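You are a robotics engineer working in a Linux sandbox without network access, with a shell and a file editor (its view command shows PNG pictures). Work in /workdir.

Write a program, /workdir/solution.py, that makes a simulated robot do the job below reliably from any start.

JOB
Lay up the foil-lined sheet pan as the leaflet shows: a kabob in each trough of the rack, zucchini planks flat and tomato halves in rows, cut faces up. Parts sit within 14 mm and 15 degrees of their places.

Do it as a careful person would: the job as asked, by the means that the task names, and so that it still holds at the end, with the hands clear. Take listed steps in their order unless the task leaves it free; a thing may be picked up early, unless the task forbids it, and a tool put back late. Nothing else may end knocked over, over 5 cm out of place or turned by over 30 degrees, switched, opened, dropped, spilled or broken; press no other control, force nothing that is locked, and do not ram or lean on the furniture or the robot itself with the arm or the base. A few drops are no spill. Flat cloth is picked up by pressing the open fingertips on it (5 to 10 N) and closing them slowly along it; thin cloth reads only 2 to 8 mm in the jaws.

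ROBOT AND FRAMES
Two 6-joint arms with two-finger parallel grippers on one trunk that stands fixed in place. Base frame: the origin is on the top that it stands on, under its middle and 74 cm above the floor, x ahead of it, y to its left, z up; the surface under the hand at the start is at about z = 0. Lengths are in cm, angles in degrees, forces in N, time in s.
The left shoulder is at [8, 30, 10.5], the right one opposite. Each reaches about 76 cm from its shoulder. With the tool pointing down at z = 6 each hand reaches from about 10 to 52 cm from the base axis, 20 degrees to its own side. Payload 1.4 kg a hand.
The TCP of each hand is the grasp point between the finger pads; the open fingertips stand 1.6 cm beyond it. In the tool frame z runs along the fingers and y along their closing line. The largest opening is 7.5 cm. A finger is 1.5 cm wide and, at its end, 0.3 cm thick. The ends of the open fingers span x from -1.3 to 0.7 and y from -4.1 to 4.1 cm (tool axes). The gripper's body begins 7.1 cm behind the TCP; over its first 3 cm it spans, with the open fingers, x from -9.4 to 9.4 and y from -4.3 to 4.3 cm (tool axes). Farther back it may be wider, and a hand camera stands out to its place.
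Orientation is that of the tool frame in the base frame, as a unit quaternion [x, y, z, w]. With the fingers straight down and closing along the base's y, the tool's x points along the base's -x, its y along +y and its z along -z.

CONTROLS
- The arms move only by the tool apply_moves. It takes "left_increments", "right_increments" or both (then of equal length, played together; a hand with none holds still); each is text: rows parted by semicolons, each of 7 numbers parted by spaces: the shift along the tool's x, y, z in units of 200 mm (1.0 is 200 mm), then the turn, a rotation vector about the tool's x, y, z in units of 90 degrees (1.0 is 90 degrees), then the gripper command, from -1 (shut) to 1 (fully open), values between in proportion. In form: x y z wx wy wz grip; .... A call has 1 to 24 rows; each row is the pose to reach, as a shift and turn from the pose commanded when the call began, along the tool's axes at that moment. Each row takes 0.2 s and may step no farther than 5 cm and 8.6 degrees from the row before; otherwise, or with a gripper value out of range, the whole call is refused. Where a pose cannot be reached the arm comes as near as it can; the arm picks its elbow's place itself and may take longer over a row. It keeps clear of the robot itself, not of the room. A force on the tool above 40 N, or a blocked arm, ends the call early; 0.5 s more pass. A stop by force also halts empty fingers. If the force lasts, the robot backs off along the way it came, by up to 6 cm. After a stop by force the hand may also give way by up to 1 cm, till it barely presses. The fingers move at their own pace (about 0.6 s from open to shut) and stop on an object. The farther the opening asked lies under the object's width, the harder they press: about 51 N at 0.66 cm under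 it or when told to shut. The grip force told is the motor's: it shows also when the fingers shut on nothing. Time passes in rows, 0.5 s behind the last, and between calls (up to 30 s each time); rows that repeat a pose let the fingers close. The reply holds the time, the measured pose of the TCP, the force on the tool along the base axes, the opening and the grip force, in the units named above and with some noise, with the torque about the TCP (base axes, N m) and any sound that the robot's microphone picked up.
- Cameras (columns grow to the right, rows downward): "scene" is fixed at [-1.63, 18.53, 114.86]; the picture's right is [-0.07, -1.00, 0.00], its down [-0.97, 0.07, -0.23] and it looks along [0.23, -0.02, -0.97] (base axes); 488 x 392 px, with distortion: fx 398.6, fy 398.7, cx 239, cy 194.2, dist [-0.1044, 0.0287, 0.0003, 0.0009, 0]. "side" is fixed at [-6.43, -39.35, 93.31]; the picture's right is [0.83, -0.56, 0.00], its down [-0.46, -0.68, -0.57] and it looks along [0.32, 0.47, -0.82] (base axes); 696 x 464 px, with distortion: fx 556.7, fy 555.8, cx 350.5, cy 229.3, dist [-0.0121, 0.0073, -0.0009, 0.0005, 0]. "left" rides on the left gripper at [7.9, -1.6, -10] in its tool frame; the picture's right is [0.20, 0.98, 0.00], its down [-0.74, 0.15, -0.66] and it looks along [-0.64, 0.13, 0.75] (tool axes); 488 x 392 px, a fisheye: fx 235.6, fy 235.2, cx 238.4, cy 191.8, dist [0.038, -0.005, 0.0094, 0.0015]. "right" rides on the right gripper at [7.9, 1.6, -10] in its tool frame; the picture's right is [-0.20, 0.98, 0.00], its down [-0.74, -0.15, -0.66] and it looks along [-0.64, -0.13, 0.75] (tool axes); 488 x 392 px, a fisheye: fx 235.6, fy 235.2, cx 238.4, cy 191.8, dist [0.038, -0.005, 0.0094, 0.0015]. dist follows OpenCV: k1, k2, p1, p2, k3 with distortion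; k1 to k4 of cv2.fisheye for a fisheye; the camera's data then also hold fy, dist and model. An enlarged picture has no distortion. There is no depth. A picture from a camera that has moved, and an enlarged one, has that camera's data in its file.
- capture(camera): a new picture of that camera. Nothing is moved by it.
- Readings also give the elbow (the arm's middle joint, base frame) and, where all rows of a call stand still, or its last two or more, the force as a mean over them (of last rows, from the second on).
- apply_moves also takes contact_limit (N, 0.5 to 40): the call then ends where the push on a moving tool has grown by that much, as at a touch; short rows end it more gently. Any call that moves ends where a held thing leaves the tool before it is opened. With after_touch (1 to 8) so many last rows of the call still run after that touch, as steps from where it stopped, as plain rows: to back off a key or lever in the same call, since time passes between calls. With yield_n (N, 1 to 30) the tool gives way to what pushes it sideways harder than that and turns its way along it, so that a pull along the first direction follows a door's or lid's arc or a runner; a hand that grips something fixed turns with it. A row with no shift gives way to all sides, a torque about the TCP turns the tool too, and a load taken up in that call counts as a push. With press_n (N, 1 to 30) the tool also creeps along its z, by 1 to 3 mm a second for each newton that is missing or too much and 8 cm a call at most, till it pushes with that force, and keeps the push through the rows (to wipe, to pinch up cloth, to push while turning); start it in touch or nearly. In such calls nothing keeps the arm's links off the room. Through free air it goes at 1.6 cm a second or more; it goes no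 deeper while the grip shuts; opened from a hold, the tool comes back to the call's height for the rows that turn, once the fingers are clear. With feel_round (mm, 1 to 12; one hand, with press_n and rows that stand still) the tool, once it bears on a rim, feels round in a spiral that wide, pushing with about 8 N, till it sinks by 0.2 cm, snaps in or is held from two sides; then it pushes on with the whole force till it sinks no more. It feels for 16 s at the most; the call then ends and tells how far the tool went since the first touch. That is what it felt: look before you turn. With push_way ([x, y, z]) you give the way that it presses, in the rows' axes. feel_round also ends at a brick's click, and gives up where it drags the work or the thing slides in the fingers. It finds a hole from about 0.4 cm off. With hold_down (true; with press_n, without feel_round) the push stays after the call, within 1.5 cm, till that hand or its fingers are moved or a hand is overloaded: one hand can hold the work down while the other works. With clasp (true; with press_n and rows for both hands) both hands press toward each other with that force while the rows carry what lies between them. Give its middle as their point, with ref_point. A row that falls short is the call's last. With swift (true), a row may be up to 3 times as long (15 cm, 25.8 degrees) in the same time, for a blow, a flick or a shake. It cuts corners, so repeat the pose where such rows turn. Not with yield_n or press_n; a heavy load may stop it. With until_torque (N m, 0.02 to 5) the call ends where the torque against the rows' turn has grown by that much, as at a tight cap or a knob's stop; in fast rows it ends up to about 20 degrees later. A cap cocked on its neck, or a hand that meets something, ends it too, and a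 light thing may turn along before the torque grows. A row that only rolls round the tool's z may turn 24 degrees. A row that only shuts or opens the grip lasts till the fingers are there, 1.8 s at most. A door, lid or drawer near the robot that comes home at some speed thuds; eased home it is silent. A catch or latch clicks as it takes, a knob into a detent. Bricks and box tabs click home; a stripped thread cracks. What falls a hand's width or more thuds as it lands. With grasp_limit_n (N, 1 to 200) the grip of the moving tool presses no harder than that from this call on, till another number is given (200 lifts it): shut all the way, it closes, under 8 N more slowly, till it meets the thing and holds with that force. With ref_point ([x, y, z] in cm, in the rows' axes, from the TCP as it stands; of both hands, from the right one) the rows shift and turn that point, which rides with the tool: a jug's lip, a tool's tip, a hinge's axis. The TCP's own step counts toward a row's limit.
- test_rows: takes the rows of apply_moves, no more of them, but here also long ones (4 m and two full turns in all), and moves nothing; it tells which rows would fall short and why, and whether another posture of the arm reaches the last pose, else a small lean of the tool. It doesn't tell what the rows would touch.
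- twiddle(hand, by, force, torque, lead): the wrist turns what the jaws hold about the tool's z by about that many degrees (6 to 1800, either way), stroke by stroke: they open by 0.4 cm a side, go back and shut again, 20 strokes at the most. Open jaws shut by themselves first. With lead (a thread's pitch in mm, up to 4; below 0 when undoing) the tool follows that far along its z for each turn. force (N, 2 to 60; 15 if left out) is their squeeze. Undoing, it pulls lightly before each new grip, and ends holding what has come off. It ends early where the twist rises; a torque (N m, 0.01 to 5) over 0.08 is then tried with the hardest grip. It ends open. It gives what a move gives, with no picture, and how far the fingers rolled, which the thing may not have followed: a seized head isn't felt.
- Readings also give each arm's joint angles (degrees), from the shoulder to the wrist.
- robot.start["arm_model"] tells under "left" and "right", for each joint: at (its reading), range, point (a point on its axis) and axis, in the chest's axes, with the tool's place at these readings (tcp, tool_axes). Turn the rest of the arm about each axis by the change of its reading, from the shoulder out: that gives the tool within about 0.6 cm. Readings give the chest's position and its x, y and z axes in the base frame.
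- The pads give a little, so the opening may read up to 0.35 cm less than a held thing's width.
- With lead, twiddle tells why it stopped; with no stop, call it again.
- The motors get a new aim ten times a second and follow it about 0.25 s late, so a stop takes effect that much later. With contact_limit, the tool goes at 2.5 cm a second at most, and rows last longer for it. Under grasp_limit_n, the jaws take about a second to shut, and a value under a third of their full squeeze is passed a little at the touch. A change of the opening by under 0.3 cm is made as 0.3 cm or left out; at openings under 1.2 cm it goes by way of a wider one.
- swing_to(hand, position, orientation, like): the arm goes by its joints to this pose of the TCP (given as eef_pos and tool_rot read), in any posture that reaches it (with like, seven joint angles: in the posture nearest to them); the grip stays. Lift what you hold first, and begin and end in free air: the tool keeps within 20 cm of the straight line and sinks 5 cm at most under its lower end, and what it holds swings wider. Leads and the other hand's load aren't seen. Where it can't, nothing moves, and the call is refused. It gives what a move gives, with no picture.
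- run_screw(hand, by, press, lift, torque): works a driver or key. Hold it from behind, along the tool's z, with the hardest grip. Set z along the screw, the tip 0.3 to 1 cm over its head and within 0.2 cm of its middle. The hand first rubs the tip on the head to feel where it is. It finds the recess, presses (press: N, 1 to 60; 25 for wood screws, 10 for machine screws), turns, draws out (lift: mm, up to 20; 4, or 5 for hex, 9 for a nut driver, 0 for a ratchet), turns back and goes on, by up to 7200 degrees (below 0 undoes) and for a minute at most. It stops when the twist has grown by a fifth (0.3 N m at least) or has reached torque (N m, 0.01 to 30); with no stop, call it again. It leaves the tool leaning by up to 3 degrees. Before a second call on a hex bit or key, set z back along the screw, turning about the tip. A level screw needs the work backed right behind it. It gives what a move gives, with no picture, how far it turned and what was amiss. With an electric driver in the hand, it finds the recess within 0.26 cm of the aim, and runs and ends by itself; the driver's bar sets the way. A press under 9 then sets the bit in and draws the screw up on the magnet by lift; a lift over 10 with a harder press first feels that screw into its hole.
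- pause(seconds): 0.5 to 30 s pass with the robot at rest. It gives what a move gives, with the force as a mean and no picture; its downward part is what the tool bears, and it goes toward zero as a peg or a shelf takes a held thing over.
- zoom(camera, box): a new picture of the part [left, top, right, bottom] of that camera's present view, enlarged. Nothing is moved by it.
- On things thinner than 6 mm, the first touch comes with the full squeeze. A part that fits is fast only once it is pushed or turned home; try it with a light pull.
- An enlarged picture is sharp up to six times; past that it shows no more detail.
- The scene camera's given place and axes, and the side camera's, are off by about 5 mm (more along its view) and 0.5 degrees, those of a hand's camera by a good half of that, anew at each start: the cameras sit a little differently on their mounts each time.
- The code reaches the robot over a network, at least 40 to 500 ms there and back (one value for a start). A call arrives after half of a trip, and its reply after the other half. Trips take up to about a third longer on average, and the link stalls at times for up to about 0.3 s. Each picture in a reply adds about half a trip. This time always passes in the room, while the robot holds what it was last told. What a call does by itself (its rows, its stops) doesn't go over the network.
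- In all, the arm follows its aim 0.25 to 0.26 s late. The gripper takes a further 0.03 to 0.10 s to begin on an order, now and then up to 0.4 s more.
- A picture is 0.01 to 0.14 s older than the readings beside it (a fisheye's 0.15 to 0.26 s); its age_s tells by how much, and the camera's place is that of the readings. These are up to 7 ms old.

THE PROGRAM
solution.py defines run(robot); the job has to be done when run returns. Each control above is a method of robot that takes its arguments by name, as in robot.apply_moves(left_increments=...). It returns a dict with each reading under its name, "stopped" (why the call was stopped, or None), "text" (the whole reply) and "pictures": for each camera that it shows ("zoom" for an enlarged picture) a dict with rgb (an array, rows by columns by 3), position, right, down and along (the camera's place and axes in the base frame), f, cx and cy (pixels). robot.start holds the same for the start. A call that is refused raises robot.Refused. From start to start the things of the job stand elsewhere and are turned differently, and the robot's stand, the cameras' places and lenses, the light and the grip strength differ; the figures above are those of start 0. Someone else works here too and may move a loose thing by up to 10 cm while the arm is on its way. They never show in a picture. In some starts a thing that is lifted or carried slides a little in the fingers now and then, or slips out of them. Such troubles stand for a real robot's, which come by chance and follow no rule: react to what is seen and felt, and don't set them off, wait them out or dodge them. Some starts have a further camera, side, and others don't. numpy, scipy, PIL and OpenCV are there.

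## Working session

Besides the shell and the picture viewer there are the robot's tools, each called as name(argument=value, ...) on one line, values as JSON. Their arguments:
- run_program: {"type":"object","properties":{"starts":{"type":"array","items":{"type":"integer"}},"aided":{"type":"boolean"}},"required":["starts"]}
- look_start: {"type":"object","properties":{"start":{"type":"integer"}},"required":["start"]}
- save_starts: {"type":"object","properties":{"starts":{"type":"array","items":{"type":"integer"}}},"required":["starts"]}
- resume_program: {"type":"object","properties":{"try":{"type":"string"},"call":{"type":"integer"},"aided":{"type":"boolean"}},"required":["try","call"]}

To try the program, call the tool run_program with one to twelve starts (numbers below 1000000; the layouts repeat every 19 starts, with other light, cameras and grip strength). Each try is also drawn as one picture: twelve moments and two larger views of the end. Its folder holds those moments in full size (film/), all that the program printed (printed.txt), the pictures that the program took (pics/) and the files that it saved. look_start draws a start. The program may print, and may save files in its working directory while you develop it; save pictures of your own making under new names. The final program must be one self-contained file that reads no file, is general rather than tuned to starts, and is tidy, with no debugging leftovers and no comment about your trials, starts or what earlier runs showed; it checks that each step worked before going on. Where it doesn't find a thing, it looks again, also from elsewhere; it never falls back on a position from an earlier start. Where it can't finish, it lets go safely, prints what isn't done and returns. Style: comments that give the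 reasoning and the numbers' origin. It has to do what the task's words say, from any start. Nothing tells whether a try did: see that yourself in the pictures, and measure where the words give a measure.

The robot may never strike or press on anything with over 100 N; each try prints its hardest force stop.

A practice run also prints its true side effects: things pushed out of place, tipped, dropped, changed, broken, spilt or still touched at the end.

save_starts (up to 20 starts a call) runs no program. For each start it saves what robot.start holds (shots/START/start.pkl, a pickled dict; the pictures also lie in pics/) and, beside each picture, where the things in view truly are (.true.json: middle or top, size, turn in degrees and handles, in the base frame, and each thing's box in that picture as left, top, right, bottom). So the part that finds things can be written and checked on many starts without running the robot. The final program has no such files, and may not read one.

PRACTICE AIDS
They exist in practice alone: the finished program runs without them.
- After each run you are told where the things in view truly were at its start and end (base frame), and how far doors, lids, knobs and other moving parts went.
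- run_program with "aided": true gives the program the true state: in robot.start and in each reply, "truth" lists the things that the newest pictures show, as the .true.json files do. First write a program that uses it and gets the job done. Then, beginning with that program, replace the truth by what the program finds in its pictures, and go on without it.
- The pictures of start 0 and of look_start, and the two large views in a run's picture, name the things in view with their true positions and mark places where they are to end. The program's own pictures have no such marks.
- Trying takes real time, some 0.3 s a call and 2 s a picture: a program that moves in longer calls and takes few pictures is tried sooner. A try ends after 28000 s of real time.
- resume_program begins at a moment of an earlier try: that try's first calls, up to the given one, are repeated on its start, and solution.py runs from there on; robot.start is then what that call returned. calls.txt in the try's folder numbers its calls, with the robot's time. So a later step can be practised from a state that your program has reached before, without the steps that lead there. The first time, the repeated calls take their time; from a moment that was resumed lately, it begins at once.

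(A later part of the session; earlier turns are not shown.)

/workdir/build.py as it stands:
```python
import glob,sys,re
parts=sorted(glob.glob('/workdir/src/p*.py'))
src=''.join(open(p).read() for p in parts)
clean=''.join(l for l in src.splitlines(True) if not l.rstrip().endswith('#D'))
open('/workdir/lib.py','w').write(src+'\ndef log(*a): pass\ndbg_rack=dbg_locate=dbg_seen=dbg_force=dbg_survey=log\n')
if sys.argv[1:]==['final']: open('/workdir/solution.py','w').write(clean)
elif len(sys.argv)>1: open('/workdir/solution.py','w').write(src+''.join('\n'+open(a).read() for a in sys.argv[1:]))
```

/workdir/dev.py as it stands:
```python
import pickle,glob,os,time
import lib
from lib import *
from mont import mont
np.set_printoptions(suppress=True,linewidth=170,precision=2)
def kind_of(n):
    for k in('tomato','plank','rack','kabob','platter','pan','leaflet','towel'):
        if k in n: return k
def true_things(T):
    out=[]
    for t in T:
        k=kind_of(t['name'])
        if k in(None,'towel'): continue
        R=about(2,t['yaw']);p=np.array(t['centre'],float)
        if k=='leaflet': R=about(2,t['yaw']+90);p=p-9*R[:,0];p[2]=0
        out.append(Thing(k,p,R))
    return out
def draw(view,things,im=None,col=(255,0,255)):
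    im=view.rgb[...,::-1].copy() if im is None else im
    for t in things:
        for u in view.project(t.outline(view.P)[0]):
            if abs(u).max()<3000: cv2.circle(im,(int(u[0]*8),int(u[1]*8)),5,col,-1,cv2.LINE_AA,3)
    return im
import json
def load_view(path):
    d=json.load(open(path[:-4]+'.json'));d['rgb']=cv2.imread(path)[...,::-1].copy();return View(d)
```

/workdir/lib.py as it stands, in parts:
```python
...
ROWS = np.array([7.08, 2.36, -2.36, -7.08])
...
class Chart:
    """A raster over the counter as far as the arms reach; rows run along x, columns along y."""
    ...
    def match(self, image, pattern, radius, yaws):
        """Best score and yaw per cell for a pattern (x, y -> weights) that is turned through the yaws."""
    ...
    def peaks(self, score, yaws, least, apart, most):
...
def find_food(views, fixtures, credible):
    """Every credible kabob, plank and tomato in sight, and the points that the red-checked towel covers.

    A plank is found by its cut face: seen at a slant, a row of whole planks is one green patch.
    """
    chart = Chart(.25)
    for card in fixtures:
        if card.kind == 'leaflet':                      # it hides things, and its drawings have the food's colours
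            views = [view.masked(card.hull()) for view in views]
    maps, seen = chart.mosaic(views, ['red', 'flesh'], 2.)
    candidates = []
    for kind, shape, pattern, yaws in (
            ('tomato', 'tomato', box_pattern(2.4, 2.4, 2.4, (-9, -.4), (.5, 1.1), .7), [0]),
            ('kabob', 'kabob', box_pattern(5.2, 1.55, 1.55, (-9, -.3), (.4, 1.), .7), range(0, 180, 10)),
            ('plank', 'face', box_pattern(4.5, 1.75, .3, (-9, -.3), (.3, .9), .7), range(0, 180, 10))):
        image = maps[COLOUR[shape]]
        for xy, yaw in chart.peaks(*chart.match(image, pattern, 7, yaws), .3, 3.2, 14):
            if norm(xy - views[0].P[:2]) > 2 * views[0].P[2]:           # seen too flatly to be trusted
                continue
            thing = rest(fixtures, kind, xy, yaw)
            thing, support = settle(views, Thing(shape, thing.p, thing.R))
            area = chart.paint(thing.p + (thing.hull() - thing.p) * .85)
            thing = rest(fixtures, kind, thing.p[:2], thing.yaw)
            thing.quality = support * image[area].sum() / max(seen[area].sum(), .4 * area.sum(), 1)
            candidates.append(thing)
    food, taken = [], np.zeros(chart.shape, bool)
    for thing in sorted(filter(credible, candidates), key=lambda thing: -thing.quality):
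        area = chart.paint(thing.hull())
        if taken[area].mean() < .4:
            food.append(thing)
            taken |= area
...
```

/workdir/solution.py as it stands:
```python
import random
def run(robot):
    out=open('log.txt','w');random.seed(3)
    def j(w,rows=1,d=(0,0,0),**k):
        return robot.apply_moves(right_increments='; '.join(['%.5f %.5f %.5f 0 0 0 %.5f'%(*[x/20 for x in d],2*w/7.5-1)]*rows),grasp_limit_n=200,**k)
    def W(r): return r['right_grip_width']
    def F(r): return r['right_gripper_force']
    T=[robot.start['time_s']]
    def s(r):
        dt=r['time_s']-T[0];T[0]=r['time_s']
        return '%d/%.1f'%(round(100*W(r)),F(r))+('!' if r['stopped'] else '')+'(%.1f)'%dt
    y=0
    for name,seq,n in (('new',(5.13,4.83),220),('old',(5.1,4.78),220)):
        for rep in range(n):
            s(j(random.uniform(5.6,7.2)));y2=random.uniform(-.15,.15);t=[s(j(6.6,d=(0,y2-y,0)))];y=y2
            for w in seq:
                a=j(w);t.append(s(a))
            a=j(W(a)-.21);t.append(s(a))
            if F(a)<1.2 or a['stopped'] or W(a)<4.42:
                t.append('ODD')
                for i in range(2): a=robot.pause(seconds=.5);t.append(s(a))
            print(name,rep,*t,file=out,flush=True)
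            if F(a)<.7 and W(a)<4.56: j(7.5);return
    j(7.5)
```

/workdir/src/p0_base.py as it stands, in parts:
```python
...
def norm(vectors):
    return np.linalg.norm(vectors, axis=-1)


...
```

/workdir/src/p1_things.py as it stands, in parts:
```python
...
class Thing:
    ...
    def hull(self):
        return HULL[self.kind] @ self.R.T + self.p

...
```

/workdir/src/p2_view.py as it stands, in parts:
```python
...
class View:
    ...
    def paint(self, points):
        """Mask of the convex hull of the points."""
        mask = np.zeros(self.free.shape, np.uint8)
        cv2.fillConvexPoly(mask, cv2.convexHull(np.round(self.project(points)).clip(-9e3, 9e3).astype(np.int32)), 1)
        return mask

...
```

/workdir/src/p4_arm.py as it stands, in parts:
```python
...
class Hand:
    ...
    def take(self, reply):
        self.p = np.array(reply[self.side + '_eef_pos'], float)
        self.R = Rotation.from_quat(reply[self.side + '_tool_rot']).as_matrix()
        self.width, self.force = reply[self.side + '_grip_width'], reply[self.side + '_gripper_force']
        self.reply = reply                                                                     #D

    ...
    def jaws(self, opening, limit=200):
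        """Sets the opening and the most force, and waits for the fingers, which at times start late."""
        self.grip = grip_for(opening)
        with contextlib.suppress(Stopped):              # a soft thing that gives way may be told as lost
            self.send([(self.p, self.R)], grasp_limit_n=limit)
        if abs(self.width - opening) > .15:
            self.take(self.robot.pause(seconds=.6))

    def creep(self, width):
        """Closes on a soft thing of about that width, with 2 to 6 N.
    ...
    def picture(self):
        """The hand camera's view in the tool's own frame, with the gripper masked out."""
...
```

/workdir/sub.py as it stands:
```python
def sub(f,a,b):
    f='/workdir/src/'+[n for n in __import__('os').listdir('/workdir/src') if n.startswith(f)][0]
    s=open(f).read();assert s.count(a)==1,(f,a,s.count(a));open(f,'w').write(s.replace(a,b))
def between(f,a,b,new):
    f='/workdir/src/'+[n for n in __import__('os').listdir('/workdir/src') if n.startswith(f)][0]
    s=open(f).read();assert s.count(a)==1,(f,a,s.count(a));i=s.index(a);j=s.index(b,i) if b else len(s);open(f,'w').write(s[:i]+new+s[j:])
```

```bash
cd /workdir && cat sub.py && python3 - <<'EOF'
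from sub import *
between('p4','    def creep(self, width):','    def picture(self):','''    def creep(self, width):
        """Closes on a soft thing of about that width, with 1 to 5 N.

        A force limit is passed too far at the touch for that, and jaws that stall above the asked
        opening press on hard. So they halt a hair short of the thing and go on by their least
        step: 0.21 cm is made as 0.3, which leaves them just under what is asked.
        """
        self.jaws(width + .32)
        self.jaws(width + .02)
        for _ in range(3):
            if self.force < 2.5:
                self.jaws(self.width - .21)
            if self.holds():
                break

    def holds(self):
        """Whether the jaws press on something. Empty, they read under 0.5 N; a light grip reads
        1.4 N, give or take 0.3, so a low reading is taken again."""
        for _ in range(2):
            if self.force > .7:
                return True
            self.take(self.robot.pause(seconds=.5))
        return self.force > .7

''')
EOF
sed -n '/def creep/,/def picture/p' src/p4_arm.py; ls runs/070_start1442 | grep survey | head -8; sed -n 1,100p runs/070_start1442/log.txt | cut -c1-250
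```

```text
def sub(f,a,b):
    f='/workdir/src/'+[n for n in __import__('os').listdir('/workdir/src') if n.startswith(f)][0]
    s=open(f).read();assert s.count(a)==1,(f,a,s.count(a));open(f,'w').write(s.replace(a,b))
def between(f,a,b,new):
    f='/workdir/src/'+[n for n in __import__('os').listdir('/workdir/src') if n.startswith(f)][0]
    s=open(f).read();assert s.count(a)==1,(f,a,s.count(a));i=s.index(a);j=s.index(b,i) if b else len(s);open(f,'w').write(s[:i]+new+s[j:])
    def creep(self, width):
        """Closes on a soft thing of about that width, with 1 to 5 N.

        A force limit is passed too far at the touch for that, and jaws that stall above the asked
        opening press on hard. So they halt a hair short of the thing and go on by their least
        step: 0.21 cm is made as 0.3, which leaves them just under what is asked.
        """
        self.jaws(width + .32)
        self.jaws(width + .02)
        for _ in range(3):
            if self.force < 2.5:
                self.jaws(self.width - .21)
            if self.holds():
                break

    def holds(self):
        """Whether the jaws press on something. Empty, they read under 0.5 N; a light grip reads
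        1.4 N, give or take 0.3, so a low reading is taken again."""
        for _ in range(2):
            if self.force > .7:
                return True
            self.take(self.robot.pause(seconds=.5))
        return self.force > .7

    def picture(self):
011_survey.jpg
040_survey.jpg
075_survey.jpg
1018_survey.jpg
1039_survey.jpg
1060_survey.jpg
1081_survey.jpg
108_survey.jpg
  18  11 rack [20.97 28.1   2.03] 0.18 match 1.68 truth [([20.1, 28.8, 1.7], 0.0)]
  18  11 survey kab(35.2 19.8 175) kab(35.4 36.3 2) kab(34.9 30.8 177) kab(26.6 45.4 25) lea(46.7 -0.1 4) pan(29.1 -3.5 -4) pla(34.4 -31.3 91) pla(27.5 -30.5 87) pla(41.3 -30.9 86) pla(24.3 -50.0 9) pla(28.5 28.5 90) pla(27.2 -33.9 0) rac(21.0 28.1 0
  34  14   locate left m [-0.83  0.79 -0.46 -1.56 -0.29  2.13] score 94.74 sd 1.31
  38  16   locate left m [ 0.14  0.17 -0.16  0.76 -0.54  1.06] score 77.7 sd 0.38
  44  18   locate left m [-0.24 -0.32  0.15 -0.89 -0.46 -1.25] score 33.74 sd 0.34
  48  20   locate left m [-0.05 -0.29  0.21 -0.37 -0.1   1.07] score 26.38 sd 0.29
  68  25   locate right m [-1.21  1.64 -0.63  3.94  4.13  0.52] score 37.49 sd 1.33
  72  27   wide [-0.02  1.05 -0.32 -2.37 -1.57 -0.34] 36.28 against 24.19
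  72  27   locate right m [-0.02  1.05 -0.32 -2.37 -1.57 -0.34] score 36.28 sd 0.71
  75  29   locate right m [ 0.33  0.36  0.54 -0.81 -0.65 -1.66] score 43.99 sd 0.32
  80  31   locate right m [ 0.24  0.09  0.07 -0.22 -0.35 -0.93] score 33.55 sd 0.28
  88  40 rack [20.96 28.1   2.06] -0.05 match 1.91 truth [([20.1, 28.8, 1.7], 0.0)]
  88  40 survey kab(35.2 19.8 175) kab(35.4 36.3 2) kab(34.9 30.8 177) kab(26.6 45.4 25) lea(46.7 -0.2 4) pan(29.0 -3.5 -4) pla(34.4 -31.3 91) pla(27.5 -30.5 87) pla(41.3 -30.9 86) pla(24.3 -50.0 9) pla(28.5 28.5 90) pla(27.2 -33.9 0) rac(21.0 28.1 0
  88  41 MOVE rack [20.96 28.1   2.06] -0.05 -> [29.65  5.    1.7 ] left [-10.     0.     0.    -2.36   1.  ] lean 0.0 skew 0 4.26 0.11 0.11
 105  45   locate left m [-0.29 -0.09  0.12 -0.05 -0.29 -0.49] score 55.94 sd 0.23
 105  45   seen rack [20.91 28.1   2.05] m [-0.05  0.   -0.01 -0.13 -1.18  0.32] support 0.81
 108  47   at [-0.03 -0.05  0.02] F [-1.5, 0.4, 1.9]
 109  48   at [-0.01 -0.01  0.02] F [0.2, 0.0, 0.2]
 112  50 shut 3.36 27.0
 114  52   seen rack [0.17 2.44 1.07] m [-0.01 -0.01  0.02  0.12 -0.34  0.08] support 0.85
 123  55   pan check [array([ 0.1, -0.4,  0. ])]
 123  56   seen rack [0.12 2.43 1.06] m [-0.05 -0.01  0.   -0.41 -0.67  0.14] support 0.78
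 123  56   wide [-0.79 -0.02 -0.32 -0.19  0.45 -0.62] 17.02 against 12.37
 123  56   locate left m [-0.47  0.32  0.16  0.19  0.19 -0.54] score 12.37 sd 0.26
 129  60   at [0.08 0.07 0.04] F [-0.5, 0.7, -1.2]
 132  62   STOPPED stopped in row 2 (left hand): the force on the tool changed by as much as was asked; the commanded pose now lies on the row's line, as far along as the tool got 145.3, 3.5, 0.0, 102.2, 52.7, 87.6, -4.1] | right_elbow: [3.0, -32.11,
 132  62   at [ 0.03 -0.01  0.24] F [1.0, -0.9, 1.5]
 134  63 opened 4.05
 149  75 rack [29.8   4.95  1.7 ] 85.3 match 2.23 truth [([28.7, 6.2, 1.7], -94.0)]
 149  75 survey kab(35.2 19.8 175) kab(35.4 36.3 2) kab(34.9 30.8 177) kab(26.6 45.4 25) lea(46.7 -0.1 4) pan(29.0 -3.6 -4) pla(34.4 -31.3 91) pla(27.5 -30.5 87) pla(41.3 -30.9 86) pla(24.3 -50.0 9) pla(28.5 28.5 90) pla(27.2 -33.9 0) rac(29.8 4.9 85
 149  76 MOVE kabob [35.24 19.77  1.95] 175.42 -> [36.86  4.37  2.9 ] left [0.  0.  0.  0.  0.9] lean -8.0 skew 0 5.1 0.6 0.0
 169  80   locate left m [-0.13  0.22 -0.14 -0.29 -0.28 -0.52] score 74.95 sd 0.21
 169  80   seen kabob [35.  19.8  2. ] m [-0.24  0.03  0.05  0.01 -0.4   2.3 ] support 0.78
 172  82   at [-0.11 -0.04  0.11] F [0.4, 0.3, 0.3]
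 174  83   at [ 0.02 -0.01  0.03] F [0.9, 0.2, 0.9]
 177  85 shut 3.08 4.3
 179  87   seen kabob [0.33 0.14 0.86] m [ 0.11  0.05  0.02 -0.3  -0.99  0.65] support 0.74
 188  90   pan check [array([-0.1, -0.2, -0. ])]
 188  91   seen kabob [0.4  0.09 0.88] m [ 0.07 -0.04  0.02  0.19 -0.06  0.07] support 0.63
 188  91   locate left m [ 0.    0.22  0.21 -0.16  0.41 -0.52] score 48.14 sd 0.24
 193  94   at [ 0.09 -0.07  0.02] F [-2.0, 1.8, -0.9]
 195  95   at [-0.01  0.02  0.09] F [-0.2, 0.2, -0.9]
 196  96 opened 3.77
 211 108 rack [29.76  4.97  1.7 ] 85.66 match 2.04 truth [([28.7, 6.2, 1.7], -94.0)]
 211 108 survey kab(35.4 36.3 2) kab(34.9 30.8 177) kab(26.6 45.4 25) kab(37.0 3.6 89) lea(46.7 -0.1 4) pan(29.0 -3.5 -4) pla(34.4 -31.3 91) pla(27.5 -30.5 87) pla(41.3 -30.9 86) pla(24.3 -50.0 9) pla(28.5 28.5 90) pla(27.2 -33.9 0) rac(29.8 5.0 85) 
 211 109 MOVE kabob [37.05  3.62  2.9 ] 89.13 -> [36.82  4.43  2.9 ] left [0.  0.  0.  0.  0.9] lean 0.0 skew 0 5.1 0.35 0.0
 233 114   locate left m [ 0.1   0.25  0.07 -0.11  0.37 -0.44] score 42.91 sd 0.22
 233 114   seen kabob [36.89  4.25  2.94] m [-0.16  0.63  0.04 -0.15  0.01 -3.69] support 0.7
 238 117   at [ 0.03  0.07 -0.06] F [1.5, -1.1, 0.6]
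 241 120   at [ 0.05 -0.1   0.01] F [-1.9, 0.6, -0.6]
 245 122 shut 3.38 5.8
 246 123   STOPPED stopped in row 3 (left hand): the held thing left the tool; the commanded pose is now the measured one width: 7.5 | right_gripper_force: 0.0 | right_joint angles: [-145.3, 3.5, 0.0, 102.3, 52.7, 87.6, -4.1] | right_elbow: [3.0, -32
 248 124   STOPPED stopped in row 4 (left hand): the force on the tool changed by as much as was asked; the commanded pose now lies on the row's line, as far along as the tool got 145.3, 3.5, 0.0, 102.3, 52.7, 87.6, -4.1] | right_elbow: [3.0, -32.09,
 249 125 opened 3.73
 264 137 rack [29.88  4.94  1.7 ] 85.62 match 2.07 truth [([28.8, 6.2, 1.7], -94.0)]
 264 137 survey kab(35.4 36.3 2) kab(34.9 30.8 177) kab(26.6 45.4 25) kab(37.0 3.7 88) lea(46.7 -0.1 4) pan(29.0 -3.5 -4) pla(34.4 -31.3 91) pla(27.5 -30.5 87) pla(41.3 -30.9 86) pla(24.3 -50.0 9) pla(28.5 28.5 90) pla(27.2 -33.9 0) rac(29.9 4.9 85) 
 264 138 MOVE kabob [34.92 30.82  1.95] 177.11 -> [32.23  4.76  2.9 ] left [0.  0.  0.  0.  0.9] lean 0.0 skew 0 4.3 0.24 0.09
 282 142   locate left m [ 0.    0.13 -0.1   0.36 -0.12 -0.08] score 57.35 sd 0.2
 282 142   seen kabob [34.86 30.82  2.01] m [-0.06 -0.    0.06 -0.04 -0.42  0.34] support 0.79
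 285 144   at [ 0.11 -0.04 -0.01] F [-0.7, 0.4, 0.5]
 288 146   at [ 0.03  0.01 -0.04] F [-0.3, -0.3, 0.3]
 291 148 shut 2.99 7.2
 293 150   seen kabob [0.29 0.12 0.92] m [0.04 0.03 0.07 0.19 0.61 1.24] support 0.66
 302 153   pan check [array([-0. , -0.3,  0. ])]
 302 154   seen kabob [0.33 0.11 0.89] m [ 0.04 -0.01 -0.04  0.16 -1.01 -0.22] support 0.67
 302 154   locate left m [-0.06  0.18  0.22  0.35 -0.12  0.04] score 55.33 sd 0.19
 306 156   at [-0.02  0.    0.16] F [-0.2, 0.4, -0.3]
 308 158   at [ 0.02 -0.05 -0.03] F [-0.3, 2.1, -0.6]
 309 159 opened 3.68
 325 171 rack [30.03  4.99  1.7 ] 84.86 match 2.1 truth [([28.8, 6.2, 1.7], -94.0)]
 325 171 survey kab(35.4 36.3 2) kab(26.6 45.4 25) kab(32.3 4.6 84) kab(37.7 2.6 78 q0.44) lea(46.7 -0.1 4) pan(29.0 -3.5 -4) pla(34.4 -31.3 91) pla(27.5 -30.5 87) pla(41.3 -30.9 85) pla(24.3 -50.0 9) pla(28.5 28.5 90) pla(27.2 -33.9 0) rac(30.0 5.0 
 325 172 MOVE kabob [37.73  2.59  3.64] 78.86 -> [37.08  4.36  2.9 ] right [18.   0.   0.   0.   0.9] lean 0.0 skew 0 4.3 0.6 0.64
 346 176   locate right m [ 0.18 -0.97  0.79 -0.16 -0.07  0.43] score 41.99 sd 0.4
 346 176   seen kabob [36.78  3.56  3.62] m [-0.95  0.97 -0.02  0.53  0.23  5.94] support 0.66
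 350 178   at [-0.14 -0.08  0.07] F [-0.6, -0.7, 0.4]
 352 180   at [ 0.02  0.01 -0.06] F [-0.8, -0.2, -1.1]
 356 182 shut 2.99 7.3
 358 184   seen kabob [-0.09  0.11  1.05] m [-0.11  0.07  0.14 -0.15  0.41 -0.32] support 0.62
 360 186   seen kabob [-0.2   0.18  1.24] m [-0.1   0.07  0.19 -0.54 -1.16 -0.34] support 0.65
 360 186   locate right m [-0.21 -0.34  0.22 -0.49 -0.06  0.26] score 73.98 sd 0.24
 365 190   at [ 0.07 -0.02 -0.  ] F [-0.7, -0.9, -1.5]
 366 191   at [-0.06  0.04 -0.05] F [0.1, 0.8, 2.2]
 367 192 opened 3.68
 382 203 rack [30.02  5.01  1.7 ] 84.45 match 1.94 truth [([28.7, 6.2, 1.7], -94.0)]
 382 203 survey kab(35.4 36.3 2) kab(26.6 45.4 25) kab(38.6 3.2 80) kab(32.3 4.6 84) lea(46.7 -0.1 4) pan(29.0 -3.5 -4) pla(34.4 -31.3 91) pla(27.5 -30.5 87) pla(41.3 -30.9 86) pla(24.3 -50.0 9) pla(28.5 28.5 90) pla(27.2 -33.9 0) rac(30.0 5.0 84) to
 382 204 MOVE kabob [38.58  3.21  3.4 ] 80.84 -> [37.07  4.32  2.9 ] right [10.   0.   0.   0.   0.6] lean 0.0 skew 0 5.1 0.65 1.0
 403 208   locate right m [ 0.   -0.29  0.08 -0.6  -0.2   0.59] score 57.7 sd 0.22
 403 208   seen kabob [37.02  3.85  3.41] m [-1.56  0.64  0.01  0.18 -0.04  4.02] support 0.47
 407 211   at [-0.03 -0.05 -0.13] F [1.3, 1.0, 1.9]
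 411 214   at [0.04 0.17 0.27] F [1.0, 1.7, -0.4]
 414 216 shut 2.99 6.2
 416 218   seen kabob [-0.39  0.16  1.65] m [-0.63  0.1   0.16 -1.9   5.48 -0.45] support 0.68
 419 220   seen kabob [-0.51  0.17  1.8 ] m [-0.11  0.    0.15 -0.09 -0.37 -0.21] support 0.74
 419 220   locate right m [ 0.01 -0.07  0.15 -0.01 -0.14  0.55] score 74.37 sd 0.2
 422 222   at [-0.03 -0.05 -0.05] F [0.8, 1.0, 0.3]
 424 224   at [-0.02 -0.07 -0.08] F [0.0, 1.9, 1.7]
 425 225 opened 3.68
 440 236 rack [30.13  5.01  1.7 ] 84.69 match 2.02 truth [([28.9, 6.2, 1.7], -94.0)]
 440 236 survey kab(35.4 36.3 2) kab(26.6 45.4 25) kab(32.4 4.6 85) kab(38.0 3.6 77) lea(46.7 -0.1 4) pan(29.0 -3.5 -4) pla(34.4 -31.3 91) pla(27.5 -30.5 87) pla(41.3 -30.9 86) pla(24.3 -50.0 9) pla(28.5 28.5 90) pla(27.2 -33.9 0) rac(30.1 5.0 84) to
 440 237 MOVE kabob [38.04  3.59  3.4 ] 77.65 -> [37.18  4.36  2.9 ] right [10.   0.   0.   0.   0.6] lean 0.0 skew 0 5.1 0.65 1.0
```

```bash
cd /workdir && python3 - <<'EOF'
import cv2,pickle,numpy as np
ims=[]
for n in (108,171,203,236):
    im=cv2.imread(f'runs/070_start1442/{n:03d}_survey.jpg')
    # chart .2: rows x from 80 down; cols y from 88 down
    r0,r1=int((80-50)/.2),int((80-15)/.2);c0,c1=int((88-20)/.2),int((88+15)/.2)
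    ims.append(cv2.resize(im[r0:r1,c0:c1],None,fx=3,fy=3,interpolation=cv2.INTER_CUBIC))
cv2.imwrite('m.png',np.vstack([np.hstack(ims[:2]),np.hstack(ims[2:])]))
T=pickle.load(open('runs/070_start1442/truth.pkl','rb'))
for n in (108,137,171,203,236,265,292,325,356,393):
    print(n,[(t['centre'],t['yaw']) for t in T.get(n,[]) if 'beef' in t['name'] and t['centre'][1]<15])
EOF
```

```text
108 [([35.9, 5.6, 2.9], -94.0)]
137 [([35.9, 5.5, 2.8], -94.0)]
171 [([31.2, 6.0, 2.8], -94.0), ([35.9, 5.5, 2.8], -94.0)]
203 [([31.1, 6.0, 2.8], -94.0), ([36.0, 6.1, 2.9], -94.0)]
236 [([31.3, 6.0, 2.8], -94.0), ([36.0, 6.0, 2.9], -94.0)]
265 [([31.3, 6.0, 2.8], -94.0), ([36.2, 5.9, 2.9], -94.0)]
292 [([31.3, 5.9, 2.8], -95.0), ([36.2, 5.8, 2.9], -95.0)]
325 [([31.5, 6.0, 2.9], -95.0), ([36.3, 5.8, 2.9], -95.0)]
356 [([31.5, 5.8, 2.9], -95.0), ([36.4, 5.8, 2.9], -95.0)]
393 [([26.7, 6.4, 2.9], -95.0), ([31.5, 5.8, 2.9], -95.0), ([36.4, 5.8, 2.9], -95.0)]
```

View /workdir/m.png

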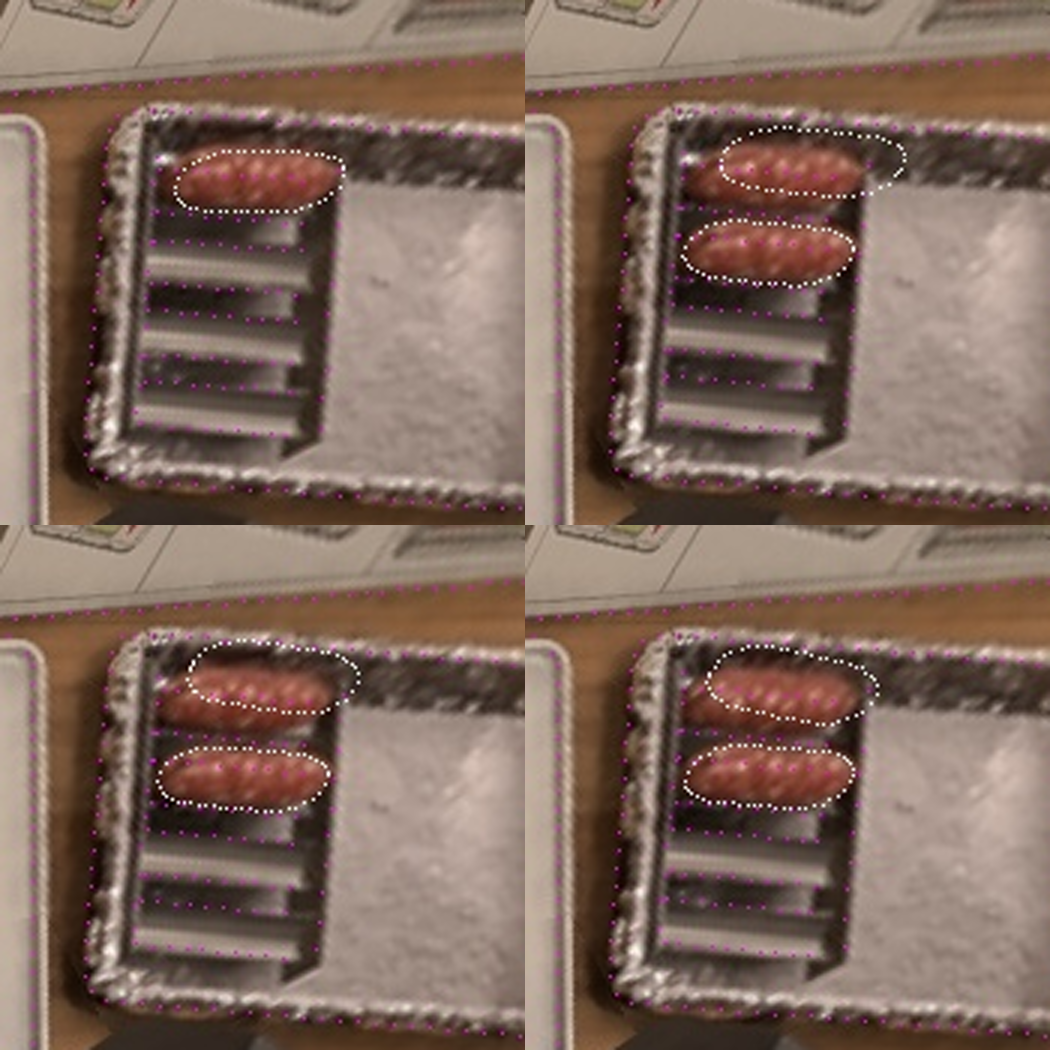

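```bash
cd /workdir && cat ds.py; echo ------; cat r3.py; echo ------; cat rp.py; ls -la *.pkl 2>/dev/null; ls runs/070_start1442/pics 2>/dev/null | wc -l; for r in runs/*; do n=$(ls $r/pics 2>/dev/null | wc -l); [ $n -gt 0 ] && echo $r $n; done | head; df -h . | tail -1; ls shots | wc -l
```

```text
"""saved surveys with truth: surveys(run) yields (n, overview views, close view or None, true things, recorded things)"""
from dev import *
def surveys(run,step=1,lo=0,hi=9999):
    T=pickle.load(open(run+'/truth.pkl','rb'));REC={}
    for r in pickle.load(open(run+'/rec.pkl','rb')): REC.setdefault(r[0],r)
    P=sorted((f for f in glob.glob(run+'/pics/*.png') if not os.path.basename(f).startswith('000')),key=lambda f:int(os.path.basename(f).split('_')[0]))
    K=[int(l.split()[0]) for l in open(run+'/calls.txt') if l.split()[3] in('zoom','capture')]
    if len(P)!=len(K): print(run,'count',len(P),len(K))
    F=dict(zip(K,P));out=[]
    for n in sorted(REC):
        if not lo<=n<=hi: continue
        grp=[]
        while n-len(grp) in F and 'zoom' in F[n-len(grp)]: grp.append(n-len(grp))
        grp=grp[::-1]
        if len(grp)<7: continue
        tr=[]
        for m in grp:
            for t in T[m]:
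                if not any(s['name']==t['name'] and norm(np.array(s['centre'])-t['centre'])<.5 for s in tr): tr.append(t)
        out.append((n,[F[m] for m in grp],true_things(tr),[Thing(*t) for t in REC[n][1]]))
    return out[::step]
if __name__=='__main__':
    import sys
    for run in sys.argv[1:]:
        S=surveys(run);print(run,len(S),[(s[0],len(s[1])) for s in S][:30])
------
"""find_food against truth on saved surveys: python3 r3.py step runs"""
from ds import *
import sys
for run in sys.argv[2:]:
    r=dict(miss=[],fake=[]);E={};Q={}
    for n,fs,th,rec in surveys(run,int(sys.argv[1]),30,1900):
        pt=[t for t in th if t.kind=='pan'][0]
        fx=[t for t in rec if t.kind in('pan','platter','leaflet','rack')];ps=fx[0]
        on=[t.seen_from(pt.p,pt.R) for t in th if t.kind in FOOD]
        on=[Thing(q.kind,ps.p+ps.R@q.p,ps.R@q.R) for q in on]
        V=[load_view(f) for f in fs[:6]]
        cred=lambda t:t.quality>(.22 if any(o.kind==t.kind and norm(o.p-t.p)<1.2 for o in on) else .36)
        food=find_food(V,fx,cred if len(os.environ.get("LOW",""))==0 else lambda t:t.quality>.2)[0];used=set()
        for tr in on:
            c=[(norm((t.p-tr.p)[:2]),j) for j,t in enumerate(food) if t.kind==tr.kind]
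            if c and min(c)[0]<2.6:
                used.add(min(c)[1]);k=tr.kind[0]+'LP'[int(ps.covers(tr.p))]
                E.setdefault(k,[]).append(min(c)[0]);Q.setdefault(k,[]).append(food[min(c)[1]].quality)
            else: r['miss'].append('%d%s(%.0f,%.0f)'%(n,tr.kind[0],*tr.p[:2]))
        r['fake']+=['%d%s(%.0f,%.0f)%.2f'%(n,t.kind[0],*t.p[:2],t.quality) for j,t in enumerate(food) if j not in used]
    print(run[5:],*['%s %.1f/q%.2f'%(k,max(E[k]),min(Q[k])) for k in sorted(E)],'miss',*r['miss'][:4],'fake',*r['fake'][:4],flush=True)
------
# replay a survey of a final run from its saved pictures
from dev import *
import sys
def load_pic(path):
    d=json.load(open(path[:-4]+'.json'));d['rgb']=cv2.imread(path)[...,::-1].copy();return d
class FR:
    class Refused(Exception): pass
    def __init__(s,st): s.start=st;s.q=[]
    def test_rows(s,**k): return {}
    def zoom(s,**k): return {'pictures':{'zoom':load_pic(s.q[0])}}
def replay(run,n,J=None,shot=17):
    d=f'runs/{run}/pics/'
    if J is None:
        st=pickle.load(open(f'shots/{shot}/start.pkl','rb'));st['pictures']['scene']=load_pic(d+'000_scene.png')
        J=Job(FR(st))
        for h in J.hands: h.p,h.R=h.reading_for(*h.station(*WAITING[h.side]))
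    fs=[f for f in sorted(glob.glob(d+'*_zoom.png')) if int(os.path.basename(f)[:3])>=n]
    views=[load_view(f) for f in fs[:6]]
    J.robot.q=[fs[6]]
    J.expected,J.things=J.things,[]
    J.towel=J.note(views)
    print(n,' '.join('%s(%.1f %.1f %d q%.2f)'%(t.kind[:3],*t.p[:2],t.yaw,t.quality) for t in sorted(J.things,key=lambda t:t.kind)),'towel',len(J.towel))
    return J,views
def mosaic(J,views,name='m.png'):
    ch=Chart(.2)
    for v in views:
        for i,c in enumerate('bgr'): v.maps[c]=v.rgb[...,2-i].astype(np.float32)
    m=ch.mosaic(views,'bgr',2)[0];im=np.dstack([m[c] for c in 'bgr']).astype(np.uint8)
    im[tuple(ch.index(J.towel[::7]).T)]=(255,255,0)
    for t in J.things:
        P=t.outline(J.scene.P)[0];r=P-J.scene.P;P=J.scene.P+r*((2-J.scene.P[2])/r[:,2:])
        im[tuple(ch.index(P).T)]=(255,0,255) if t.kind not in FOOD else (0,0,0) if t.kind=='plank' else (255,255,255)
    cv2.imwrite(name,cv2.resize(im[::-1,::-1],None,fx=1.5,fy=1.5))
if __name__=='__main__':
    J=None
    for n in map(int,sys.argv[2:]): J,views=replay(sys.argv[1],n,J)
    mosaic(J,views)
-rw-r--r-- 1 agent agent 70857 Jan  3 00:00 glare.pkl
-rw-r--r-- 1 agent agent   932 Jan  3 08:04 leaf.pkl
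-rw-r--r-- 1 agent agent  3383 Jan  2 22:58 nohome.pkl
-rw-r--r-- 1 agent agent 87333 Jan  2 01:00 pandata.pkl
-rw-r--r-- 1 agent agent 55802 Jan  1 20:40 poses.pkl
-rw-r--r-- 1 agent agent 78032 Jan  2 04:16 reachX.pkl
0
/dev/vda        252G  4.3G   77G   6% /
149
```

```bash
cd /workdir && cp -r src src_077 && cat > e12.py <<'EOF'
from sub import *
sub('p3','''    chart = Chart(.25)
    for card in fixtures:''','''    chart, eye = Chart(.25), views[0].P
    for card in fixtures:''')
sub('p3','''        for xy, yaw in chart.peaks(*chart.match(image, pattern, 7, yaws), .3, 3.2, 14):
            if norm(xy - views[0].P[:2]) > 2 * views[0].P[2]:           # seen too flatly to be trusted
                continue
''','''        guesses = list(chart.peaks(*chart.match(image, pattern, 7, yaws), .3, 3.2, 14))
        # Seen at a slant, a kabob on the rack runs together with its mirror image; so each trough is tried too.
        guesses += [((rack.p + y * rack.R[:, 1])[:2], rack.yaw) for rack in fixtures for y in ROWS
                    if (kind, rack.kind) == ('kabob', 'rack')]
        for xy, yaw in guesses:
            if norm(xy - eye[:2]) > 2 * eye[2]:         # seen too flatly to be trusted
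                continue
''')
sub('p3','''            area = chart.paint(thing.p + (thing.hull() - thing.p) * .85)
''','''            on_chart = eye + (thing.p - eye) * (eye[2] - 2) / (eye[2] - thing.hull()[:, 2].mean())
            area = chart.paint(on_chart + (thing.hull() - thing.p) * .85)
''')
EOF
python3 e12.py && python3 build.py shim.py && python3 -c "import lib"; cat c6.py | head -40
```

```text
from dev import *
from truth import things
import sys
class FR:
    def __init__(s,st): s.start=st
    def test_rows(s,**k): return {}
def layout(n):
    st=pickle.load(open(f'shots/{n}/start.pkl','rb'));J=Job(FR(st));J.search=lambda kind:[None];T=things(f'shots/{n}');J.things=true_things(T)
    pan=J.all('pan')[0]
    if not J.all('leaflet'): J.things+=[t for t in find_fixtures([J.scene]) if t.kind=='leaflet' and abs(t.p[0]-pan.p[0]-18)<4 and abs(t.p[1]-pan.p[1])<4] or [Thing('leaflet',[pan.p[0]+18,pan.p[1],0],np.eye(3))]
    J.things=[rest(J.things,t.kind,t.p[:2],t.yaw) if t.kind in STEPS else t for t in J.things]
    tw=[t for t in T if 'towel' in t['name']]
    if tw: J.towel=grid(np.arange(-9,9,.2),np.arange(-9,9,.2),[0])+tw[0]['centre']
    for t in J.things:
        if t.kind in FOOD: J.towel=J.towel[norm(J.towel[:,None,:2]-t.hull()[:,:2]).min(1)>2.5]
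    for h in J.hands: h.p,h.R=h.station(*WAITING[h.side])
    return J
def dry(J,verbose=True):
    for k in range(24):
        t0=time.time();m=J.next_move()
        if m is None: break
        _,thing,take,put,place=m;h=take.hand
        J.things=J.others(thing)+[place]
        r=route(h,(put.p+back(put.R,max(7-put.p[2],1)),put.R),h.station(*WAITING[h.side]),J.relief(),5)
        relay=not any(norm(place.p-q.p)<.1 for q in J.places(thing.kind))
        if verbose and (relay or take.cost+put.cost>2 or not r or time.time()-t0>8): print(thing.kind,thing.p[:2],'RELAY %s'%place.p[:2] if relay else '',h.side[0],np.array(take.style),np.array([tool_angles(take.R)[2],take.skew,take.opening,take.cost,put.cost]),'' if r else 'NOHOME',round(time.time()-t0,1))
    print(k,'moves',end=' ');J.report()
if __name__=='__main__':
  for n in map(int,sys.argv[1:]):
    J=layout(n);print('==',n);dry(J)
```

run_program(starts=[1442,1271,1504,243], aided=true)

```text
start 1442: the program ran to its end; ended at 952 s after 516 calls; force stops 0; side effects: none; picture: runs/078_start1442/film.png
truly, at the start (base frame, cm): foil-lined sheet pan middle [27.8, -2.9, 1.2], turned -4.0 degrees; kabob rack middle [20.1, 28.8, 1.7], turned 0.0 degrees; shaped beef kabob middle [34.4, 36.9, 1.9], turned 2.0 degrees; zucchini plank middle [22.8, -47.6, 0.9], turned -169.0 degrees; shaped beef kabob middle [33.8, 31.5, 1.9], turned -2.0 degrees; zucchini plank middle [26.1, -28.4, 1.3], turned -93.0 degrees; shaped beef kabob middle [25.8, 46.0, 1.5], turned -155.0 degrees; zucchini plank middle [32.7, -29.2, 1.3], turned -88.0 degrees; shaped beef kabob middle [33.9, 20.7, 1.9], turned -2.0 degrees; zucchini plank middle [39.3, -28.4, 1.3], turned -95.0 degrees; tomato half middle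 [-2.1, -16.3, 1.2], turned -170.0 degrees; tomato half middle [52.8, -31.3, 1.2], turned -137.0 degrees; tomato half middle [40.4, -47.2, 1.2], turned -157.0 degrees; vegetable platter middle [29.4, -33.5, 0.6], turned -90.0 degrees; meat platter middle [26.9, 28.8, 0.6], turned -90.0 degrees; leaflet middle [54.7, 1.7, 13.3], turned -86.0 degrees
truly, at the end (base frame, cm): foil-lined sheet pan middle [27.8, -2.9, 1.2], turned -4.0 degrees; kabob rack middle [28.7, 5.9, 1.7], turned -94.0 degrees; shaped beef kabob middle [26.2, 6.0, 2.9], turned -95.0 degrees; zucchini plank middle [20.5, -4.7, 1.3], turned -95.0 degrees; shaped beef kabob middle [31.0, 5.6, 2.9], turned -94.0 degrees; zucchini plank middle [34.7, -6.1, 1.3], turned -94.0 degrees; shaped beef kabob middle [21.6, 6.5, 2.9], turned 86.0 degrees; zucchini plank middle [29.9, -5.8, 1.3], turned 86.0 degrees; shaped beef kabob middle [35.8, 5.2, 2.9], turned -94.0 degrees; zucchini plank middle [25.1, -5.3, 1.3], turned -95.0 degrees; tomato half middle [26.7, -13.5, 1.6], turned 118.0 degrees; tomato half middle [33.1, -14.3, 1.6], turned -30.0 degrees; tomato half middle [20.3, -13.2, 1.6], turned 121.0 degrees
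The kabob needs another try: the held thing left the tool.
The plank needs another try: the force on the tool changed by as much as was asked.
The plank needs another try: the held thing left the tool.
The pan is laid up as the leaflet shows.

start 1271: the program ran to its end; ended at 1101 s after 532 calls; force stops 0; side effects: none; picture: runs/078_start1271/film.png
truly, at the start (base frame, cm): foil-lined sheet pan middle [27.8, -2.9, 1.2], turned -4.0 degrees; kabob rack middle [20.1, 28.8, 1.7], turned 0.0 degrees; shaped beef kabob middle [34.4, 36.9, 1.9], turned 2.0 degrees; zucchini plank middle [22.8, -47.6, 0.9], turned -169.0 degrees; shaped beef kabob middle [33.8, 31.5, 1.9], turned -2.0 degrees; zucchini plank middle [26.1, -28.4, 1.3], turned -93.0 degrees; shaped beef kabob middle [25.8, 46.0, 1.5], turned -155.0 degrees; zucchini plank middle [32.7, -29.2, 1.3], turned -88.0 degrees; shaped beef kabob middle [33.9, 20.7, 1.9], turned -2.0 degrees; zucchini plank middle [39.3, -28.4, 1.3], turned -95.0 degrees; tomato half middle [-2.1, -16.3, 1.2], turned -170.0 degrees; tomato half middle [52.8, -31.3, 1.2], turned -137.0 degrees; tomato half middle [40.4, -47.2, 1.2], turned -157.0 degrees; vegetable platter middle [29.4, -33.5, 0.6], turned -90.0 degrees; meat platter middle [26.9, 28.8, 0.6], turned -90.0 degrees; leaflet middle [54.7, 1.7, 13.3], turned -86.0 degrees
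truly, at the end (base frame, cm): foil-lined sheet pan middle [27.8, -2.9, 1.2], turned -4.0 degrees; kabob rack middle [28.7, 5.6, 1.7], turned -94.0 degrees; shaped beef kabob middle [26.3, 5.7, 2.9], turned -94.0 degrees; zucchini plank middle [20.3, -6.0, 1.3], turned -94.0 degrees; shaped beef kabob middle [31.1, 5.5, 2.9], turned -94.0 degrees; zucchini plank middle [30.0, -6.8, 1.3], turned -94.0 degrees; shaped beef kabob middle [21.5, 6.0, 2.9], turned 86.0 degrees; zucchini plank middle [35.0, -7.3, 1.3], turned -94.0 degrees; shaped beef kabob middle [35.9, 5.2, 2.9], turned -94.0 degrees; zucchini plank middle [25.2, -6.5, 1.3], turned -94.0 degrees; tomato half middle [26.7, -14.6, 1.6], turned 34.0 degrees; tomato half middle [20.3, -14.3, 1.6], turned 8.0 degrees; tomato half middle [33.3, -15.3, 1.6], turned 156.0 degrees
The pan is laid up as the leaflet shows.

start 1504: the program ran to its end; ended at 882 s after 466 calls; force stops 0; side effects: none; picture: runs/078_start1504/film.png
truly, at the start (base frame, cm): foil-lined sheet pan middle [39.1, -3.2, 1.2], turned -1.0 degrees; kabob rack middle [29.7, 29.7, 1.7], turned -3.0 degrees; shaped beef kabob middle [41.2, 48.5, 1.5], turned 115.0 degrees; zucchini plank middle [11.2, -7.9, 0.9], turned -73.0 degrees; shaped beef kabob middle [43.5, 31.7, 1.9], turned -5.0 degrees; zucchini plank middle [33.9, -27.7, 1.3], turned -147.0 degrees; shaped beef kabob middle [43.8, 26.3, 1.9], turned -1.0 degrees; zucchini plank middle [42.7, -29.2, 1.3], turned -88.0 degrees; shaped beef kabob middle [42.9, 20.9, 1.9], turned -5.0 degrees; zucchini plank middle [49.3, -28.4, 1.3], turned -95.0 degrees; tomato half middle [30.9, -39.5, 1.6], turned -90.0 degrees; tomato half middle [30.3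, -47.0, 1.3], turned -118.0 degrees; tomato half middle [59.1, -30.4, 1.2], turned -170.0 degrees; vegetable platter middle [39.4, -33.5, 0.6], turned -90.0 degrees; meat platter middle [36.5, 29.4, 0.6], turned -93.0 degrees; leaflet middle [66.4, -4.8, 13.3], turned -91.0 degrees
truly, at the end (base frame, cm): foil-lined sheet pan middle [39.1, -3.2, 1.2], turned -1.0 degrees; kabob rack middle [39.3, 5.0, 1.7], turned -91.0 degrees; shaped beef kabob middle [32.1, 5.1, 2.9], turned -91.0 degrees; zucchini plank middle [31.8, -6.7, 1.3], turned -90.0 degrees; shaped beef kabob middle [36.9, 5.1, 2.8], turned -91.0 degrees; zucchini plank middle [41.7, -6.8, 1.3], turned -90.0 degrees; shaped beef kabob middle [46.5, 5.0, 2.9], turned -91.0 degrees; zucchini plank middle [36.7, -6.9, 1.3], turned -91.0 degrees; shaped beef kabob middle [41.6, 5.1, 2.9], turned -91.0 degrees; zucchini plank middle [46.6, -6.8, 1.3], turned -90.0 degrees; tomato half middle [45.3, -15.0, 1.6], turned -90.0 degrees; tomato half middle [39.2, -14.9, 1.6], turned 17.0 degrees; tomato half middle [32.6, -14.9, 1.6], turned 33.0 degrees
The kabob needs another try: it slipped out of the fingers.
The pan is laid up as the leaflet shows.

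start 243: the program ran to its end; ended at 1187 s after 625 calls; force stops 0; side effects: none; picture: runs/078_start243/film.png
truly, at the start (base frame, cm): foil-lined sheet pan middle [37.8, -1.9, 1.2], turned 1.0 degrees; kabob rack middle [32.2, 28.5, 1.7], turned 1.0 degrees; shaped beef kabob middle [46.3, 37.0, 1.9], turned 3.0 degrees; zucchini plank middle [8.6, -12.2, 0.9], turned 35.0 degrees; shaped beef kabob middle [45.8, 31.6, 1.9], turned -1.0 degrees; zucchini plank middle [31.2, -25.2, 1.3], turned -3.0 degrees; shaped beef kabob middle [46.5, 22.6, 1.9], turned -86.0 degrees; zucchini plank middle [61.6, -32.1, 0.9], turned -104.0 degrees; shaped beef kabob middle [59.2, 34.3, 1.5], turned -79.0 degrees; zucchini plank middle [49.3, -28.4, 1.3], turned -95.0 degrees; tomato half middle [30.9, -39.5, 1.6], turned -90.0 degrees; tomato half middle [40.0, -37.7, 1.6], turned 113.0 degrees; tomato half middle [50.9, -42.0, 1.6], turned -63.0 degrees; meat platter middle [39.0, 28.7, 0.6], turned -89.0 degrees; vegetable platter middle [39.4, -33.5, 0.6], turned -90.0 degrees; checked tea towel middle [35.6, -64.0, 1.8], its own corners [[32.6, -56.0, 0.1], [26.8, -61.8, 1.8], [42.5, -74.5, 0.1], [49.5, -59.7, 0.1]], 33% lying open
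truly, at the end (base frame, cm): foil-lined sheet pan middle [37.8, -1.9, 1.2], turned 1.0 degrees; kabob rack middle [37.6, 6.6, 1.7], turned -90.0 degrees; shaped beef kabob middle [35.1, 6.6, 2.9], turned -90.0 degrees; zucchini plank middle [35.4, -5.9, 1.3], turned 92.0 degrees; shaped beef kabob middle [40.0, 6.6, 2.9], turned -90.0 degrees; zucchini plank middle [40.3, -5.3, 1.3], turned 91.0 degrees; shaped beef kabob middle [44.8, 6.4, 2.9], turned 90.0 degrees; zucchini plank middle [30.2, -5.5, 1.3], turned 91.0 degrees; shaped beef kabob middle [30.4, 6.9, 2.9], turned 90.0 degrees; zucchini plank middle [45.5, -5.4, 1.3], turned -89.0 degrees; tomato half middle [44.3, -13.7, 1.6], turned -91.0 degrees; tomato half middle [31.1, -13.6, 1.6], turned 65.0 degrees; tomato half middle [37.7, -13.3, 1.6], turned 142.0 degrees
The plank needs another try: it is not where it was seen.
The plank needs another try: the held thing left the tool.
The plank needs another try: the held thing left the tool.
The pan is laid up as the leaflet shows.
```

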